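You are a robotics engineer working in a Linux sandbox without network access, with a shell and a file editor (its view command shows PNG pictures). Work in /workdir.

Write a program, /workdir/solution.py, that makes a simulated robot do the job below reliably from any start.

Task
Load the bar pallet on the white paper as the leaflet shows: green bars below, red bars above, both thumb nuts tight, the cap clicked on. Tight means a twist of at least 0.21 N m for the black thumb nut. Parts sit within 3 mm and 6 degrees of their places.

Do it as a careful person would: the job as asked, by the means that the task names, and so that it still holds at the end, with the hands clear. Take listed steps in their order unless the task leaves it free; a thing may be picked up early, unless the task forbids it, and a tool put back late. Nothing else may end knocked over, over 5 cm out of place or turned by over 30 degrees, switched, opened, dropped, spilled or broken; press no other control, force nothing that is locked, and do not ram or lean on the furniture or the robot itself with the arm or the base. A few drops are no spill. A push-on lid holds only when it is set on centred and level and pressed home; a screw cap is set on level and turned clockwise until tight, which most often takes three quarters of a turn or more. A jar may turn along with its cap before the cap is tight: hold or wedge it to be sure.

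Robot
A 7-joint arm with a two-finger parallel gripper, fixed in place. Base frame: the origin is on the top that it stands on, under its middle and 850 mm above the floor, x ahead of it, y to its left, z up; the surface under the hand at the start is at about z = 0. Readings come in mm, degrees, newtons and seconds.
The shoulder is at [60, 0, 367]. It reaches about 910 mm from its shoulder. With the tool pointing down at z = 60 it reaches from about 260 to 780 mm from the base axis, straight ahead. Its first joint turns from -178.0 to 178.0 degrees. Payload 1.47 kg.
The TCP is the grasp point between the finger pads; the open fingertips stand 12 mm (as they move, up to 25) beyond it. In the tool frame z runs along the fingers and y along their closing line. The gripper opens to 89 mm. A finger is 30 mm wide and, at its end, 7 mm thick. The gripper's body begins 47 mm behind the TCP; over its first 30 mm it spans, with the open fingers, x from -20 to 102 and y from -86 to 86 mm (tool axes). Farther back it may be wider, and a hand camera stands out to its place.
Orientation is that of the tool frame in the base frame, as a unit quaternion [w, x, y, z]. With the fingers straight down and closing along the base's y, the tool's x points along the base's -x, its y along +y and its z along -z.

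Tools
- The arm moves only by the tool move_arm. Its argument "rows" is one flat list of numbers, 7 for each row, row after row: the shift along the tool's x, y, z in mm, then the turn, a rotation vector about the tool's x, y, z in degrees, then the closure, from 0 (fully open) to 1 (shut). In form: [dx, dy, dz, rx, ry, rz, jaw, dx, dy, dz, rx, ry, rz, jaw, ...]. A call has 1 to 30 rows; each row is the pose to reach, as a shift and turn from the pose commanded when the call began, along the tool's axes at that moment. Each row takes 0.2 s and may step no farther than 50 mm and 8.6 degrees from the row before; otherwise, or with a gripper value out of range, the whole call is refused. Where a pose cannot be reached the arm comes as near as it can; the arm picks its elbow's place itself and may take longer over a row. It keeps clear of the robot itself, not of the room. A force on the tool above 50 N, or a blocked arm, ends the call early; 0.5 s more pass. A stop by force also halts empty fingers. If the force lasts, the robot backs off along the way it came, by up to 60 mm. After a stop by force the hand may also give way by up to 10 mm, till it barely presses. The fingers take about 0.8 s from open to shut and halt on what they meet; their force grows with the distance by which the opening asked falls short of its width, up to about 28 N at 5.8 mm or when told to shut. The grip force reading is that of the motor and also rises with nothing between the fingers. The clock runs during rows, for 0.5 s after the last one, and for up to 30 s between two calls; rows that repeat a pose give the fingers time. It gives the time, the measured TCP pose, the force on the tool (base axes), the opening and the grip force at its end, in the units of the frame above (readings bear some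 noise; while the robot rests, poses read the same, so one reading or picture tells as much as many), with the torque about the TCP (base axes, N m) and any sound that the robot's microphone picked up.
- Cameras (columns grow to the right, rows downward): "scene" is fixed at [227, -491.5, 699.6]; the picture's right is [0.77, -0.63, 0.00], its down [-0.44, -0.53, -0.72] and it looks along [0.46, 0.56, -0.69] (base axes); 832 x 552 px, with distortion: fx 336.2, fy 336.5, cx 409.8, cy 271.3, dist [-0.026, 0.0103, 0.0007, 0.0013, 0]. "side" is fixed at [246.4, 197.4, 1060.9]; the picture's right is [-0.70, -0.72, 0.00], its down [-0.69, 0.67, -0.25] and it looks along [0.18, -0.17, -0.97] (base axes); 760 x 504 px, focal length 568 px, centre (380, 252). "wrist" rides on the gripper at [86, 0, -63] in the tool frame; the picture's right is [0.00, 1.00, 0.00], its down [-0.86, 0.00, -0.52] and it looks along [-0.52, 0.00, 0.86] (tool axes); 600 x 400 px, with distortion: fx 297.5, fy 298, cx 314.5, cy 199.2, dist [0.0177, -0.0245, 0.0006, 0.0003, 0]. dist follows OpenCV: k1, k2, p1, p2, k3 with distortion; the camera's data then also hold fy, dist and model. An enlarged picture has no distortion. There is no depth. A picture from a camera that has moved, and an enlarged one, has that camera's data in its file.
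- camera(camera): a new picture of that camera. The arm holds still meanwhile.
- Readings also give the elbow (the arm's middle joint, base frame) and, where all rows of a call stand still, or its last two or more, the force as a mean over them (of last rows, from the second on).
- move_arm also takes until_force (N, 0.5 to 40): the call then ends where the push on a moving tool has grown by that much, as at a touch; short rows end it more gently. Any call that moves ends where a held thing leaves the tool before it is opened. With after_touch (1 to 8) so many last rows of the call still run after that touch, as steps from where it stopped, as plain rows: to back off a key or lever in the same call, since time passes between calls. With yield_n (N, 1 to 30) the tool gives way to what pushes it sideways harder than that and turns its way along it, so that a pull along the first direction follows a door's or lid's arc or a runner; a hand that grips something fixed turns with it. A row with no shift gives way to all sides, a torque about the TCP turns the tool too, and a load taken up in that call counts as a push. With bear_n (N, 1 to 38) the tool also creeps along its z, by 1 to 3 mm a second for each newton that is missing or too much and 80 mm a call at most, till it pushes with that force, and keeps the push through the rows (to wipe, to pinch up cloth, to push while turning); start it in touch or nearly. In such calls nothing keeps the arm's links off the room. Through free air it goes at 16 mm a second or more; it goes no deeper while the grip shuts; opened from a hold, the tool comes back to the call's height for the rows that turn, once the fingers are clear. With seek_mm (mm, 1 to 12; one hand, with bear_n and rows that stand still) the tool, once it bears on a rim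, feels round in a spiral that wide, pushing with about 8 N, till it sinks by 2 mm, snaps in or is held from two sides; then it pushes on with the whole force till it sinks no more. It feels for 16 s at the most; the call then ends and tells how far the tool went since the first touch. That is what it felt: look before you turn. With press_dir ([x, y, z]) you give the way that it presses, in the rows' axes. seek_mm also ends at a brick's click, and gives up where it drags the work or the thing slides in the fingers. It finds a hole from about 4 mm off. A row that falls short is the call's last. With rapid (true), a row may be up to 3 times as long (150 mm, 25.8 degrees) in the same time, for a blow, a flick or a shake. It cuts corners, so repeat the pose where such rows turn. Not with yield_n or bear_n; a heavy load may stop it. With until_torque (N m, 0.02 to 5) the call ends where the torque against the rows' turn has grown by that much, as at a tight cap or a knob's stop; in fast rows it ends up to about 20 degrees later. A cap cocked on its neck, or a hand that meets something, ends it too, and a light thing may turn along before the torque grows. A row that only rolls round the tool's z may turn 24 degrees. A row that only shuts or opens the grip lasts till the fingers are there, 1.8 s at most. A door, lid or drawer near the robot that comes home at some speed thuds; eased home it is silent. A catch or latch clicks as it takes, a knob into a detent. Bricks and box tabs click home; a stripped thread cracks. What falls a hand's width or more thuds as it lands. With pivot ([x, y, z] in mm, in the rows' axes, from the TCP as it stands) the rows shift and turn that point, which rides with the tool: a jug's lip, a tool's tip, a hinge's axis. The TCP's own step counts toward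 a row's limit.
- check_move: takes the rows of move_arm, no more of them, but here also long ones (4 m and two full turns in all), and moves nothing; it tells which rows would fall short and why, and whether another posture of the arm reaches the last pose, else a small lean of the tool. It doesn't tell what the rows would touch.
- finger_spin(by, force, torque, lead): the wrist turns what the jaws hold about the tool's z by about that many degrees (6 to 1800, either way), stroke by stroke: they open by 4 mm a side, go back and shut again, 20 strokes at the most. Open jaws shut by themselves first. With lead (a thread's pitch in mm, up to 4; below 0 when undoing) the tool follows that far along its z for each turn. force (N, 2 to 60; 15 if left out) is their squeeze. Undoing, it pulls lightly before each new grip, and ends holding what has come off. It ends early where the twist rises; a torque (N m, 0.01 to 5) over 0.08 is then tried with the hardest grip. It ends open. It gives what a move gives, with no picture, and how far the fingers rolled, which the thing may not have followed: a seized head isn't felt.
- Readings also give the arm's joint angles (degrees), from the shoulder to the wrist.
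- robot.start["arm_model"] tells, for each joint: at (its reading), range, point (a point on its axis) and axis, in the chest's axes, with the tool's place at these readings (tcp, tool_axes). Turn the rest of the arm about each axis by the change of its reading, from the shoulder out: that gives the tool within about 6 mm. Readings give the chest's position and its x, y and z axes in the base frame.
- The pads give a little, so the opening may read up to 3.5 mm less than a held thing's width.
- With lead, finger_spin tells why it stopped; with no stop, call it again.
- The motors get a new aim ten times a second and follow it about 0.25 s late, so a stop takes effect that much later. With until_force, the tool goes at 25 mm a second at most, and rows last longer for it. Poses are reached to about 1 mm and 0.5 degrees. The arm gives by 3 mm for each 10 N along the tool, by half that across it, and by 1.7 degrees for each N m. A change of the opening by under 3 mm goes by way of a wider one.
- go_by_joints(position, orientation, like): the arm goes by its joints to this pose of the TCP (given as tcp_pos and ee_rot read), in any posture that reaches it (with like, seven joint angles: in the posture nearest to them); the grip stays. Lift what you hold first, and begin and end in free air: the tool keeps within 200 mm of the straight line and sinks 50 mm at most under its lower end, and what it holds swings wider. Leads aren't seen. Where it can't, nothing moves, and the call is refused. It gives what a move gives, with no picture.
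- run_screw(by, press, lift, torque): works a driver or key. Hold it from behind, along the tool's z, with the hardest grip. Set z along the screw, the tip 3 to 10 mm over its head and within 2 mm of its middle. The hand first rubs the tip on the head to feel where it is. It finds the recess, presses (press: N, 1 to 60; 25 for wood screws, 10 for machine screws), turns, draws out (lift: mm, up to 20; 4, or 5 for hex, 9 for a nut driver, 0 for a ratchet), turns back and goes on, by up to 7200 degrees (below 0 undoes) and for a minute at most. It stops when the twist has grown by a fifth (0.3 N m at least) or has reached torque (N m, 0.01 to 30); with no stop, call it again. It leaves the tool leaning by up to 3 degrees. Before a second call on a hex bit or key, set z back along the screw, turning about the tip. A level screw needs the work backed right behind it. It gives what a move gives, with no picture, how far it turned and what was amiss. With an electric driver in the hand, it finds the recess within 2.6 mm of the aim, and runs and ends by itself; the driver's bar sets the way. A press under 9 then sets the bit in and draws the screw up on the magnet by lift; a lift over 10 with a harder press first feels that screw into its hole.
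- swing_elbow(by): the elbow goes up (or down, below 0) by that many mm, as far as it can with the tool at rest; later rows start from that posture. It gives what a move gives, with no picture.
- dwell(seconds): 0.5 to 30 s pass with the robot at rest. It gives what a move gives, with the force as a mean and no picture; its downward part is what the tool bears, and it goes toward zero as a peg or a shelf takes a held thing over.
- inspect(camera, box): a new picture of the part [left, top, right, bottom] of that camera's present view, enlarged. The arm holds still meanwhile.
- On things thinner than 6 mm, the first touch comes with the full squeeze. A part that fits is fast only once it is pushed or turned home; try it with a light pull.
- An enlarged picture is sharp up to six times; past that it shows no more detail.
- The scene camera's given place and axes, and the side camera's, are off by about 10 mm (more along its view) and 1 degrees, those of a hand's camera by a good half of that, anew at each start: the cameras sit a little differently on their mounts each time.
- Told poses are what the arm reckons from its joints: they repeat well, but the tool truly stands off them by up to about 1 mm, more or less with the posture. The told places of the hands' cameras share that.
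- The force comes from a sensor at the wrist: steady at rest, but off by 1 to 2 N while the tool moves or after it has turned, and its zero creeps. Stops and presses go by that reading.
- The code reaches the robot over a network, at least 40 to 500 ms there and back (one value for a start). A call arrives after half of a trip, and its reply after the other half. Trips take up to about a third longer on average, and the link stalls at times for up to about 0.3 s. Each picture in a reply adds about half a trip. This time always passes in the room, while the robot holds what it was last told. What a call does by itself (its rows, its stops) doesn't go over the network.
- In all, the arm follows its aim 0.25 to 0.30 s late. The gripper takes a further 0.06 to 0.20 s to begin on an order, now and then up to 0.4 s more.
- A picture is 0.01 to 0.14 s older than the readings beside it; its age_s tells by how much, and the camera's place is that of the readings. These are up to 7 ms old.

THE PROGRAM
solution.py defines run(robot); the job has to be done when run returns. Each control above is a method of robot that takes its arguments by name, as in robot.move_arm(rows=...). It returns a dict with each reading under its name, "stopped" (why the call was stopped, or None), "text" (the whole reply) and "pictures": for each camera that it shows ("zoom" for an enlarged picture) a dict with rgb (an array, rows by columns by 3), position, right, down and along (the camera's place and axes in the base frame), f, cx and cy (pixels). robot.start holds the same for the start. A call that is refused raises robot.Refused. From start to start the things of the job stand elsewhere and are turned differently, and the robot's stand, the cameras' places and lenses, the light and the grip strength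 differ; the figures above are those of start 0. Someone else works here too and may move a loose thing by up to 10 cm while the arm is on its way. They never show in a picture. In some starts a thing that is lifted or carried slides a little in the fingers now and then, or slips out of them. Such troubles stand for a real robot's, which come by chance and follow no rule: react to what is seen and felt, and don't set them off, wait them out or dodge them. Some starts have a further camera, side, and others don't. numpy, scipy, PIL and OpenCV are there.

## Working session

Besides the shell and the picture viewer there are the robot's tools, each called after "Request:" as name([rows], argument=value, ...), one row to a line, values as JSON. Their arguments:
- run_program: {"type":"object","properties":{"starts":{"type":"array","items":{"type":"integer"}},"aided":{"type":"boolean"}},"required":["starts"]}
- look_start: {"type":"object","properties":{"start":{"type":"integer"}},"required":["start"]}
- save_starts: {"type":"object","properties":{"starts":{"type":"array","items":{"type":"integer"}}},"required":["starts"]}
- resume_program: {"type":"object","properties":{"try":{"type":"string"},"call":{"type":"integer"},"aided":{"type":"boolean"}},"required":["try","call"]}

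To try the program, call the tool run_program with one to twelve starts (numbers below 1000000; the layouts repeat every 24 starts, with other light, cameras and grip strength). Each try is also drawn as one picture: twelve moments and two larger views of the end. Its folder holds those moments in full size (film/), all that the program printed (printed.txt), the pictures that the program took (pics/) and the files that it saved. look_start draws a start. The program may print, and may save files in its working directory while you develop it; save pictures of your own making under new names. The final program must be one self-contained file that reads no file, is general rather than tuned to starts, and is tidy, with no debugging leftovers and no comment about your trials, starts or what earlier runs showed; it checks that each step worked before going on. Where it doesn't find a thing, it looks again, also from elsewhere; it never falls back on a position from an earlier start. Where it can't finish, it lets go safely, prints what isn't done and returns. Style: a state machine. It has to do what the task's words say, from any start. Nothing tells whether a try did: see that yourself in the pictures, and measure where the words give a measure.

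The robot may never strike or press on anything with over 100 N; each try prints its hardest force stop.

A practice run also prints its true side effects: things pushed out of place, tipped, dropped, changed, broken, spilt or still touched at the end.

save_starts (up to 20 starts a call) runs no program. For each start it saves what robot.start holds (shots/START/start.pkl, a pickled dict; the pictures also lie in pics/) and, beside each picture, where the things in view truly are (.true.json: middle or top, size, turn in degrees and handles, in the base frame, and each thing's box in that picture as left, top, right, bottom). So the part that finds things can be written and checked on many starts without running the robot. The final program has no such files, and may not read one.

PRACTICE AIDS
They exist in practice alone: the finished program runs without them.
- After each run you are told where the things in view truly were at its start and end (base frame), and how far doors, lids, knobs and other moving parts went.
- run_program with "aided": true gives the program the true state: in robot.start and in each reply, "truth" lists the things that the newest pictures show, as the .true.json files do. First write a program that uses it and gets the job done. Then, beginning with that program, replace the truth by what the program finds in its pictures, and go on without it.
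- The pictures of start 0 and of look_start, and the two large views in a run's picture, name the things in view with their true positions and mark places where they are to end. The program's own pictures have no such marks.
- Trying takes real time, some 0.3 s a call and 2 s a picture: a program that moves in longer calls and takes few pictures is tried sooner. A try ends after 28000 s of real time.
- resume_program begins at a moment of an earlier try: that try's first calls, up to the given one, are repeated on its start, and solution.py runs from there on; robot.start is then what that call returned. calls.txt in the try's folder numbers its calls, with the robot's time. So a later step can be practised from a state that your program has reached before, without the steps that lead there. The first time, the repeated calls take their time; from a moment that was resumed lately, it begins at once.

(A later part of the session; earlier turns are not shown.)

```bash
cd /workdir && ls && wc -l src/*.py && cat build.sh
```

```text
build.sh
dev.py
ex
mont.py
pics
rect.py
runs
shots
solution.py
src
src_v3
start0
tmp
tr.py
    9 src/00_head.py
   90 src/10_geometry.py
  167 src/20_parts.py
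  238 src/30_vision.py
  283 src/40_detect.py
  224 src/50_arm.py
  246 src/60_plan.py
  488 src/70_job.py
 1745 total
#!/bin/bash
cd /workdir; for f in src/*.py; do cat $f; echo; done | cat -s > /dev/null
if [ "$1" = final ]; then cat src/*.py > solution.py; else cat src/*.py ex/debug.py $@ > solution.py; fi
python3 -c "import ast;ast.parse(open('/workdir/solution.py').read())" && wc -l solution.py
```

```bash
cd /workdir && cat src/00_head.py src/10_geometry.py src/20_parts.py src/30_vision.py
```

```text
import collections
import enum
import functools
import itertools

import cv2
import numpy as np
from scipy.spatial.transform import Rotation

# ---------------------------------------------------------------- geometry

UP = np.array([0.0, 0.0, 1.0])


def unit(v):
    return v / np.maximum(np.linalg.norm(v, axis=-1, keepdims=True), 1e-9)


def turn(degrees):
    """Rotation matrix of a rotation vector in degrees."""
    return cv2.Rodrigues(np.radians(np.asarray(degrees, float)))[0]


def turn_of(rotation):
    return Rotation.from_matrix(rotation[:3, :3]).as_rotvec(degrees=True)


def frame(position=(0, 0, 0), rotation=None):
    pose = np.eye(4)
    pose[:3, 3] = position
    if rotation is not None:
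        pose[:3, :3] = rotation
    return pose


def flat(x, y, z, yaw):
    """Pose of a thing that lies level."""
    return frame((x, y, z), turn((0, 0, yaw)))


def hand_down(position, yaw):
    """Tool pose with the fingers down and the camera side towards `yaw`."""
    return frame(position, turn((0, 0, yaw)) @ np.diag([1.0, -1.0, -1.0]))


def inverse(pose):
    return frame(-pose[:3, :3].T @ pose[:3, 3], pose[:3, :3].T)


def carry(pose, points):
    return np.asarray(points, float) @ pose[:3, :3].T + pose[:3, 3]


def shifted(pose, shift):
    return frame(pose[:3, 3] + shift, pose[:3, :3])


def yaw_of(pose):
    return np.degrees(np.arctan2(pose[1, 0], pose[0, 0]))


def tilt_of(pose):
    return np.degrees(np.arccos(np.clip(pose[2, 2], -1, 1)))


def wrap(degrees):
    return (degrees + 180) % 360 - 180


def gap(a, b):
    """Distance seen from above between two points or poses."""
    a, b = (np.asarray(v)[:2, 3] if np.shape(v) == (4, 4) else np.asarray(v)[:2] for v in (a, b))
    return float(np.linalg.norm(a - b))


def alike(a, b, millimetres, degrees):
    change = inverse(a) @ b
    return np.linalg.norm(change[:3, 3]) < millimetres and np.linalg.norm(turn_of(change)) < degrees


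def heading(yaw):
    return np.array([np.cos(np.radians(yaw)), np.sin(np.radians(yaw)), 0.0])


def block(low, high, bevel=0.0):
    """Corners of a box with bevelled edges."""
    middle, half = (np.add(low, high) / 2, np.subtract(high, low) / 2)
    signs = np.array(list(itertools.product((-1, 1), repeat=3)))
    if not bevel:
        return middle + signs * half
    return np.vstack([middle + signs * (half - bevel * (1 - axis)) for axis in np.eye(3)])


def drum(x, y, levels, sides=24):
    """Corners of an upright solid of revolution; levels are (radius, height)."""
    angle = np.arange(sides) * 2 * np.pi / sides
    return np.vstack([np.c_[x + r * np.cos(angle), y + r * np.sin(angle), np.full(sides, z)]
                      for r, z in levels])

# ---------------------------------------------------------------- the parts and the hand

# Every part has its origin in its middle and its holes along z. A bar's x points to its hole.
# The pallet's origin is under its middle; pins 0, 2 and 4 stand on its +y side.
PINS = [(41.0 * (k - 2), 14.0 * (-1) ** k, top) for k, top in enumerate((92.0, 78.0, 88.0, 78.0, 92.0))]
BAR_HOLE = 14.0
PAPER = (286.0, 190.0)
PALLET_TOP = 12.0
HALF = {"green": (52.5, 12.5, 12.5), "red": (52.5, 12.5, 12.5), "divider": (110.0, 25.0, 4.0),
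        "strap": (110.0, 25.0, 4.0), "nut": (15.7, 15.7, 8.0), "cap": (10.0, 10.0, 9.0),
        "pallet": (113.0, 65.0, 6.0)}
TIPPED = frame((0, 0, 61), turn((-123, 0, 0)))  # how the pallet lies when it has fallen on to its pins
BARS, PLATES, ROUND = ("green", "red"), ("divider", "strap"), ("nut", "cap")
# The leaflet's steps: part, height of its underside on the pallet, pins.
LEAFLET = [("green", 12.0, (0, 1, 2, 3, 4)), ("divider", 37.0, (2,)), ("red", 45.0, (0, 1, 2, 3, 4)),
           ("strap", 70.0, (2,)), ("nut", 78.0, (0, 4)), ("cap", 78.0, (2,))]


class Shape:
    """A part as the camera sees it: convex solids, round rims and the creases between faces."""

    def __init__(self, solids, rims=(), creases=(), corners=None):
        self.solids = solids    # (corners, the cue that is stronger inside the outline)
        self.rims = rims        # (middle, outward normal, radius, cue)
        self.creases = creases  # (both ends, the normals of both faces)
        self.corners = solids[0][0] if corners is None else corners


def box_creases(half):
    faces = np.vstack([np.eye(3), -np.eye(3)])
    return [(half * (a + b + np.outer((1, -1), np.cross(a, b))), np.array([a, b]))
            for a, b in itertools.combinations(faces, 2) if a @ b == 0]


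def make_shape(kind):
    half = np.array(HALF[kind])
    if kind in BARS:
        normals = np.array([UP, -UP, (0, 1, 0), (0, -1, 0)])
        rims = [((BAR_HOLE, 0, 0) + 12.5 * n, n, 5.4, "hole") for n in normals]
        return Shape([(block(-half, half, 1.6), kind)], rims, box_creases(half - 1.0))
    if kind in PLATES:
        rims = [((x, y, 0) + 4 * n, n, 5.5, "hole") for x, y, _ in PINS for n in (UP, -UP)]
        return Shape([(block(-half, half), "yellow" if kind == "divider" else "any")], rims, box_creases(half))
    if kind == "nut":
        knob = drum(0, 0, [(15.7, -3), (15.7, 8)], 48)
        rims = [(8 * UP, UP, 5.1, "any"), (8 * UP, UP, 15.7, "any"),
                (-8 * UP, -UP, 5.1, "hole"), (-8 * UP, -UP, 11.0, "any"), (-3 * UP, -UP, 15.7, "any")]
        return Shape([(knob, "dark")], rims, corners=np.vstack([knob, drum(0, 0, [(11, -8)])]))
    if kind == "cap":
        return Shape([(drum(0, 0, [(10, -9), (10, 7.4), (8.4, 9)]), "blue")], [(-9 * UP, -UP, 5.2, "hole")])
    pins = [(drum(x, y, [(5, top - 22), (5, top - 2.5), (3.6, top)], 16), "any") for x, y, top in PINS]
    return Shape([(block((-113, -65, 0), (113, 65, PALLET_TOP), 1.5), "dark")] + pins)


def skin(low, high, spacing):
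    """Points on the faces of a box."""
    ticks = [np.linspace(a, b, int(np.ceil((b - a) / spacing)) + 1) for a, b in zip(low, high)]
    grid = np.stack(np.meshgrid(*ticks), -1).reshape(-1, 3)
    return grid[(np.isclose(grid, low) | np.isclose(grid, high)).any(1)]


def make_skin(kind):
    half = np.array(HALF[kind])
    if kind in ROUND:
        return drum(0, 0, [(r * half[0], z * half[2]) for r in (0.5, 1) for z in (-1, 0, 1)], 16)
    if kind == "pallet":
        pins = [drum(x, y, [(5, z) for z in np.arange(top, PALLET_TOP, -5)], 8) for x, y, top in PINS]
        return np.vstack(pins + [skin((-113, -65, 0), (113, 65, PALLET_TOP + 4), 8)])
    return skin(-half, half, 6)


SHAPE = {kind: make_shape(kind) for kind in HALF}
SKIN = {kind: make_skin(kind) for kind in HALF}
# From close by a bar's bevels show as double lines and its ends gleam, so only its outline counts.
HELD_SHAPE = {**SHAPE, **dict.fromkeys(BARS, Shape([(SHAPE["red"].corners, "any")], SHAPE["red"].rims))}


def seat_on_pallet(kind, pin):
    """Where a part belongs, in the pallet's frame."""
    x, y, _ = PINS[pin]
    z = next(level for name, level, _ in LEAFLET if name == kind) + HALF[kind][2]
    if kind in BARS:
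        return flat(x, 0, z, 90 * np.sign(y))
    return flat(0, 0, z, 0) if kind in PLATES else flat(x, y, z, 0)


def loaded_shape(seated):
    """The pallet and the parts on it as one shape."""
    solids, creases = list(SHAPE["pallet"].solids), []
    for kind, pin in seated:
        seat = seat_on_pallet(kind, pin)
        solids += [(carry(seat, corners), name) for corners, name in SHAPE[kind].solids]
        creases += [(carry(seat, ends), normals @ seat[:3, :3].T) for ends, normals in SHAPE[kind].creases]
    return Shape(solids, creases=creases)


class Part:
    """A part at a pose.

    `share` is how much of its outline lies on edges in the best view, `agreed` the mean of that over
    the views, and `score` the count of outline points on an edge less a penalty for the others.
    """

    def __init__(self, kind, pose, shape=None):
        self.kind, self.pose, self.shape = kind, pose, shape or SHAPE[kind]
        self.share = self.agreed = self.score = 0.0
        self.views = []

    @property
    def middle(self):
        return self.pose[:3, 3]

    @property
    def corners(self):
        return carry(self.pose, SHAPE[self.kind].corners)

    @property
    def points(self):
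        return carry(self.pose, SKIN[self.kind])


FULL_OPENING = 88.8
CAMERA_IN_TOOL = np.array([86.0, 0.0, -63.0])


def tip_reach(opening):
    """How far the fingertips stand beyond the TCP."""
    return np.sqrt(55.0 ** 2 - (opening / 2 - 9) ** 2) - 30.0


def finger_boxes(opening):
    """Both fingers with their links as (low, high) corners in the tool frame."""
    tip, inner = tip_reach(opening), opening / 2
    one = [((-15, inner, tip - 20), (15, inner + 7, tip)), ((-16, inner, tip - 38), (16, inner + 13, tip - 20)),
           ((-16, inner, tip - 50), (16, inner + 22, tip - 38)), ((-16, inner, tip - 70), (16, inner + 34, tip - 50))]
    return one + [((a[0], -b[1], a[2]), (b[0], -a[1], b[2])) for a, b in one]


def hand_boxes(opening):
    wide = max(55.0, opening / 2 + 42)
    return np.array(finger_boxes(opening) + [
        ((-10, -wide, -100), (10, wide, -45)), ((-22, -55, -75), (22, 55, -47)),
        ((-32, -58, -110), (32, 58, -75)), ((-44, -58, -210), (44, 58, -110)),
        ((-68, -26, -145), (-30, 26, -82)), ((66, -17, -86), (104, 17, -46)), ((30, -8, -125), (80, 8, -70))], float)


def hand_clearance(tool, opening, points):
    """Least distance from the hand to the points; below zero where it would hit one."""
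    local = carry(inverse(tool), points)
    local = local[(np.abs(local - (18, 0, -92)) < (125, 125, 158)).all(1)]
    if not len(local):
        return 40.0
    boxes = hand_boxes(opening)
    outside = np.maximum(boxes[:, 0, None] - local, local - boxes[:, 1, None])
    return float(min(40.0, (np.linalg.norm(np.maximum(outside, 0), axis=2) + np.minimum(outside.max(2), 0)).min()))


def hand_lowest(tool, opening):
    """Heights of the lowest point of the fingertips and of the rest of the hand."""
    heights = [carry(tool, block(*box))[:, 2].min() for box in hand_boxes(opening)]
    return min(heights[0], heights[4]), min(heights[1:4] + heights[5:])


# The robot's own plate and foot.
PLATE = np.array([(-135, -132, 74), (141, 212, 101)])
STAND = [skin(*PLATE, 10), drum(60, 0, [(64, z) for z in range(105, 300, 10)], 36)]

# ---------------------------------------------------------------- pictures and model fitting

class View:
    """One picture with its camera; `mount` corrects the told place of the hand camera."""

    def __init__(self, picture, mount=None, tool=None, opening=None):
        self.rgb = cv2.GaussianBlur(np.asarray(picture["rgb"], np.float32), (0, 0), 0.6)
        self.height, self.width = self.rgb.shape[:2]
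        axes = np.array([picture["right"], picture["down"], picture["along"]], float).T
        self.told = frame(picture["position"], Rotation.from_matrix(axes).as_matrix())
        self.focal = np.array([picture["f"], picture.get("fy", picture["f"])], float)
        self.centre = np.array([picture["cx"], picture["cy"]], float) - 0.5
        self.dist = np.array(picture.get("dist", np.zeros(5)), float)
        self.mount = np.eye(4) if mount is None else mount
        self.tool, self.opening = tool, opening
        self.blocked = np.zeros((self.height, self.width), np.uint8)
        if tool is not None:
            for box in finger_boxes(opening):
                self.paint(self.blocked, carry(tool, block(*box)), 1, self.focal[0] / 100)
            for points in STAND:
                self.paint(self.blocked, points, 1, 1)

    @property
    def pose(self):
        return self.told @ self.mount

    @property
    def eye(self):
        return self.pose[:3, 3]

    def project(self, points, pose=None):
        local = carry(inverse(self.pose if pose is None else pose), points)
        depth = np.maximum(local[..., 2], 1.0)
        x, y = local[..., 0] / depth, local[..., 1] / depth
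        k1, k2, p1, p2 = self.dist[:4]
        r2 = np.minimum(x * x + y * y, 2.6)
        gain = 1 + k1 * r2 + k2 * r2 * r2
        bent = np.stack([x * gain + 2 * p1 * x * y + p2 * (r2 + 2 * x * x),
                         y * gain + 2 * p2 * x * y + p1 * (r2 + 2 * y * y)], -1)
        return bent * self.focal + self.centre

    def rays(self, pixels):
        flat_xy = ((np.asarray(pixels, float).reshape(-1, 1, 2) - self.centre) / self.focal)
        xy = cv2.undistortPoints(flat_xy, np.eye(3), self.dist).reshape(-1, 2)
        return unit(np.c_[xy, np.ones(len(xy))]) @ self.pose[:3, :3].T

    def on_level(self, pixels, z):
        """Where the pixels' rays meet the level z."""
        rays = self.rays(pixels)
        return self.eye + rays * ((z - self.eye[2]) / np.minimum(rays[:, 2:], -1e-3))

    def scale(self, point):
        """Pixels per millimetre at a point."""
        return self.focal[0] / max((np.asarray(point) - self.eye) @ self.pose[:3, 2], 1.0)

    def inside(self, pixels, margin=2):
        u, v = pixels[..., 0], pixels[..., 1]
        return (u >= margin) & (v >= margin) & (u < self.width - 1 - margin) & (v < self.height - 1 - margin)

    def lookup(self, image, pixels):
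        u = np.clip(np.round(pixels[..., 0]).astype(int), 0, self.width - 1)
        v = np.clip(np.round(pixels[..., 1]).astype(int), 0, self.height - 1)
        return image[v, u]

    def sees(self, points, margin=2):
        pixels = self.project(points)
        return self.inside(pixels, margin) & (self.lookup(self.blocked, pixels) == 0)

    def paint(self, image, corners, value, grow):
        """Fill the outline of a convex solid, grown by so many pixels."""
        corners = corners[(corners - self.eye) @ self.pose[:3, 2] > 10]
        if len(corners) < 3:
            return
        hull = cv2.convexHull(np.clip(self.project(corners), -9000, 9000).round().astype(np.int32))
        cv2.fillConvexPoly(image, hull, value)
        cv2.polylines(image, [hull], True, value, max(1, int(2 * grow)))

    def heights(self, cover):
        """For each pixel, the height under which things are hidden by fingers or by `cover`."""
        image = np.full(self.blocked.shape, -99, np.float32)
        for corners in sorted(cover, key=lambda c: c[:, 2].max()):
            self.paint(image, corners, float(corners[:, 2].max()) - 3, 2)
        image[self.blocked > 0] = 9999
        return image


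def cue(rgb, name):
    """How strongly colours show a part's look, from about 0 to 1."""
    r, g, b = rgb[..., 0], rgb[..., 1], rgb[..., 2]
    top = np.maximum(np.maximum(r, g), b) + 12
    if name == "red":
        return (r - np.maximum(g, b) - 0.8 * np.maximum(g - b, 0)) / top
    if name == "green":
        return (g - np.maximum(r, 0.85 * b)) / top
    if name == "blue":
        return (b - np.maximum(r, 0.8 * g)) / top
    if name == "yellow":
        return (np.minimum(g, 1.1 * r) - b - 0.6 * np.maximum(0.75 * r - g, 0)) / top
    return 1 - np.log(top / 12) / 3


def outline(shape, pose, view, heights, spacing=4.0):
    """Visible points of a shape's edges: points (own frame), pixels, outward normals, cues."""
    points, ahead, cues = [], [], []
    for corners, name in shape.solids:
        pixels = np.clip(view.project(carry(pose, corners)), -9000, 9000)
        order = cv2.convexHull(pixels.astype(np.float32), returnPoints=False).ravel()
        order = np.r_[order, order[0]]
        along = np.r_[0, np.cumsum(np.linalg.norm(np.diff(pixels[order], axis=0), axis=1))]
        marks = np.arange(spacing / 2, along[-1], max(spacing, along[-1] / 260))
        side = np.searchsorted(along, marks, "right") - 1
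        a, b = corners[order[side]], corners[order[side + 1]]
        spot = a + (b - a) * ((marks - along[side]) / np.diff(along)[side])[:, None]
        points.append(spot)
        ahead.append(spot + 0.1 * unit(b - a))
        cues += [name] * len(spot)
    eye = carry(inverse(pose), view.eye)
    for ends, normals in shape.creases:
        if (normals @ unit(eye - ends.mean(0))).min() > 0.06:
            length = np.linalg.norm(np.diff(view.project(carry(pose, ends)), axis=0))
            spot = np.linspace(*ends, int(np.clip(length / spacing, 1, 90)) + 2)[1:-1]
            points.append(spot)
            ahead.append(spot + 0.1 * unit(ends[1] - ends[0]))
            cues += ["any"] * len(spot)
    for middle, normal, radius, name in shape.rims:
        if unit(eye - middle) @ normal < 0.3:
            continue
        a = unit(np.cross(normal, (0.6, 0.7, 0.3)))
        b = np.cross(a, normal)
        count = int(np.clip(9 * radius * view.scale(carry(pose, middle)) / spacing, 12, 48))
        angle = np.arange(count)[:, None] * 2 * np.pi / count
        spot = middle + radius * (np.cos(angle) * a + np.sin(angle) * b)
        points.append(spot)
        ahead.append(spot + 0.1 * (np.cos(angle) * b - np.sin(angle) * a))
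        cues += [name] * count
    points, ahead = np.vstack(points), np.vstack(ahead)
    pixels = view.project(carry(pose, points))
    tangents = unit(view.project(carry(pose, ahead)) - pixels)
    keep = view.inside(pixels, 3) & (view.lookup(heights, pixels) < carry(pose, points)[:, 2])
    return points[keep], pixels[keep], tangents[keep] @ np.array([[0, -1], [1, 0]]), np.array(cues)[keep]


def find_edges(view, pixels, normals, cues, reach):
    """Offset along each normal to the likeliest edge, and how clear that edge is (0 to 1)."""
    steps = np.arange(-reach - 2.5, reach + 2.51, 0.5)
    line = pixels[:, None] + steps[:, None] * normals[:, None]
    across = (normals @ np.array([[0, 1], [-1, 0]]))[:, None]
    profile = sum(cv2.remap(view.rgb, (line + k * across).astype(np.float32), None, cv2.INTER_LINEAR,
                            borderMode=cv2.BORDER_REPLICATE) for k in (-1, 0, 1)) / 3
    slope = np.linalg.norm(profile[:, 5:-3] - profile[:, 3:-5], axis=2)
    before, after = profile[:, :-8], profile[:, 8:]
    gate = np.ones_like(slope)
    for name in set(cues) - {"any"}:
        rows = cues == name
        drop = cue(before[rows], name) - cue(after[rows], name)
        gate[rows] = np.clip(drop / (0.1 if name in ("hole", "dark") else 0.2), 0, 1)
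    middle = slope[:, 1:-1]
    peak = (middle >= slope[:, :-2]) & (middle > slope[:, 2:])
    offsets = steps[5:-5]
    clear = peak * gate[:, 1:-1] * middle / (middle + 12) * (middle > 3)
    best = np.argmax(clear * np.exp(-0.5 * (offsets / (1.2 * reach)) ** 2), axis=1)
    rows = np.arange(len(best))
    a, b, c = (slope[rows, best + k] for k in range(3))
    fine = 0.25 * (a - c) / np.minimum(a - 2 * b + c, -1e-6)
    return offsets[best] + np.clip(fine, -0.25, 0.25), clear[rows, best]


def nudged(pose, change, axes):
    """A pose shifted along, and turned about, the given axes through its own origin."""
    return frame(pose[:3, 3] + axes @ change[:3], turn(axes @ change[3:6]) @ pose[:3, :3])


def match_edges(shape, pose, view, heights, reach):
    """Pair a shape's outline with edges: misses (pixels), clearness, span and how the misses move."""
    points, pixels, normals, cues = outline(shape, pose, view, heights)
    if len(points) < 8:
        return None
    span = float(np.clip(np.ceil(max(reach, 0.6) * view.scale(pose[:3, 3])), 2, 60))
    offsets, clear = find_edges(view, pixels, normals, cues, span)
    world = carry(pose, points)
    pull = np.stack([((view.project(world + 0.05 * axis) - pixels) * normals).sum(1) / 0.05 for axis in np.eye(3)], 1)
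    return offsets, clear, span, world, pull


def fit_together(parts, views, slack, reach, axes=np.eye(3), cover=(), mount_slack=None):
    """Fit parts to the edges in the views, setting each one's pose and its share of outline on an edge.

    `slack` is how far a pose may be off (mm and degrees, along `axes`) and `reach` how far to look
    for edges at first (mm). With `mount_slack` the hand camera's mount is fitted as well.
    """
    spread = np.maximum(np.r_[np.tile(slack, len(parts)), np.zeros(6) if mount_slack is None else mount_slack], 1e-4)
    state = np.zeros(len(spread))
    first, mount = [part.pose for part in parts], views[0].mount
    first_mount = mount.copy()
    heights = [view.heights(cover) for view in views]
    for narrowing in (1, 1, 0.6, 0.35, 0.2, 0.1, 0):
        found, owners, leeway = [], [], []
        for k, part in enumerate(parts):
            part.share = part.agreed = part.score = 0.0
            for view, hidden in zip(views, heights):
                match = match_edges(part.shape, part.pose, view, hidden, narrowing * reach)
                if match is None:
                    continue
                offsets, clear, span, world, pull = match
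                slopes = np.zeros((len(offsets), len(state)))
                slopes[:, 6 * k:6 * k + 6] = np.c_[pull @ axes, np.radians(np.cross(world - part.middle, pull)) @ axes]
                slopes[:, -6:] = -np.c_[pull @ view.pose[:3, :3],
                                        np.radians(np.cross(world - view.eye, pull)) @ view.pose[:3, :3]]
                found.append((slopes, offsets, clear, np.full(len(clear), span / 4)))
                owners.append(k)
                leeway.append(max(1.0, (0.9 if part.kind == "pallet" else 0.45) * view.scale(part.middle)))
        if not found:
            return
        slopes, offsets, clear, width = (np.concatenate(column) for column in zip(*found))
        step = np.zeros(len(state))
        for soft in (4, 2, 1, 1, 1):
            weight = clear / (1 + ((slopes @ step - offsets) / (soft * width)) ** 2) ** 2 / (1 + width ** 2)
            normal = slopes.T @ (slopes * weight[:, None]) + np.diag(spread ** -2.0)
            step = np.linalg.solve(normal, slopes.T @ (weight * offsets) - state / spread ** 2)
        state = state + step
        hits = [(np.abs(slopes @ step - offsets) < pixels) & (clear > 0.2)
                for (slopes, offsets, clear, _), pixels in zip(found, leeway)]
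        for k, part in enumerate(parts):
            part.pose = nudged(first[k], state[6 * k:6 * k + 6], axes)
            own = [hit for hit, owner in zip(hits, owners) if owner == k]
            shares = [hit.sum() / max(len(hit), 80 if part.kind == "pallet" else 20) for hit in own] or [0.0]
            part.share, part.agreed = max(shares), np.mean(shares)
            part.score = sum(hit.sum() - 0.7 * (~hit).sum() for hit in own)
        if mount_slack is not None:
            mount[:] = first_mount @ frame(state[-6:-3], turn(state[-3:]))


def fit(kind, pose, views, slack, reach, axes=np.eye(3), cover=(), shape=None):
    part = Part(kind, pose, shape)
    part.views = views
    fit_together([part], views, slack, reach, axes, cover)
    return part
```

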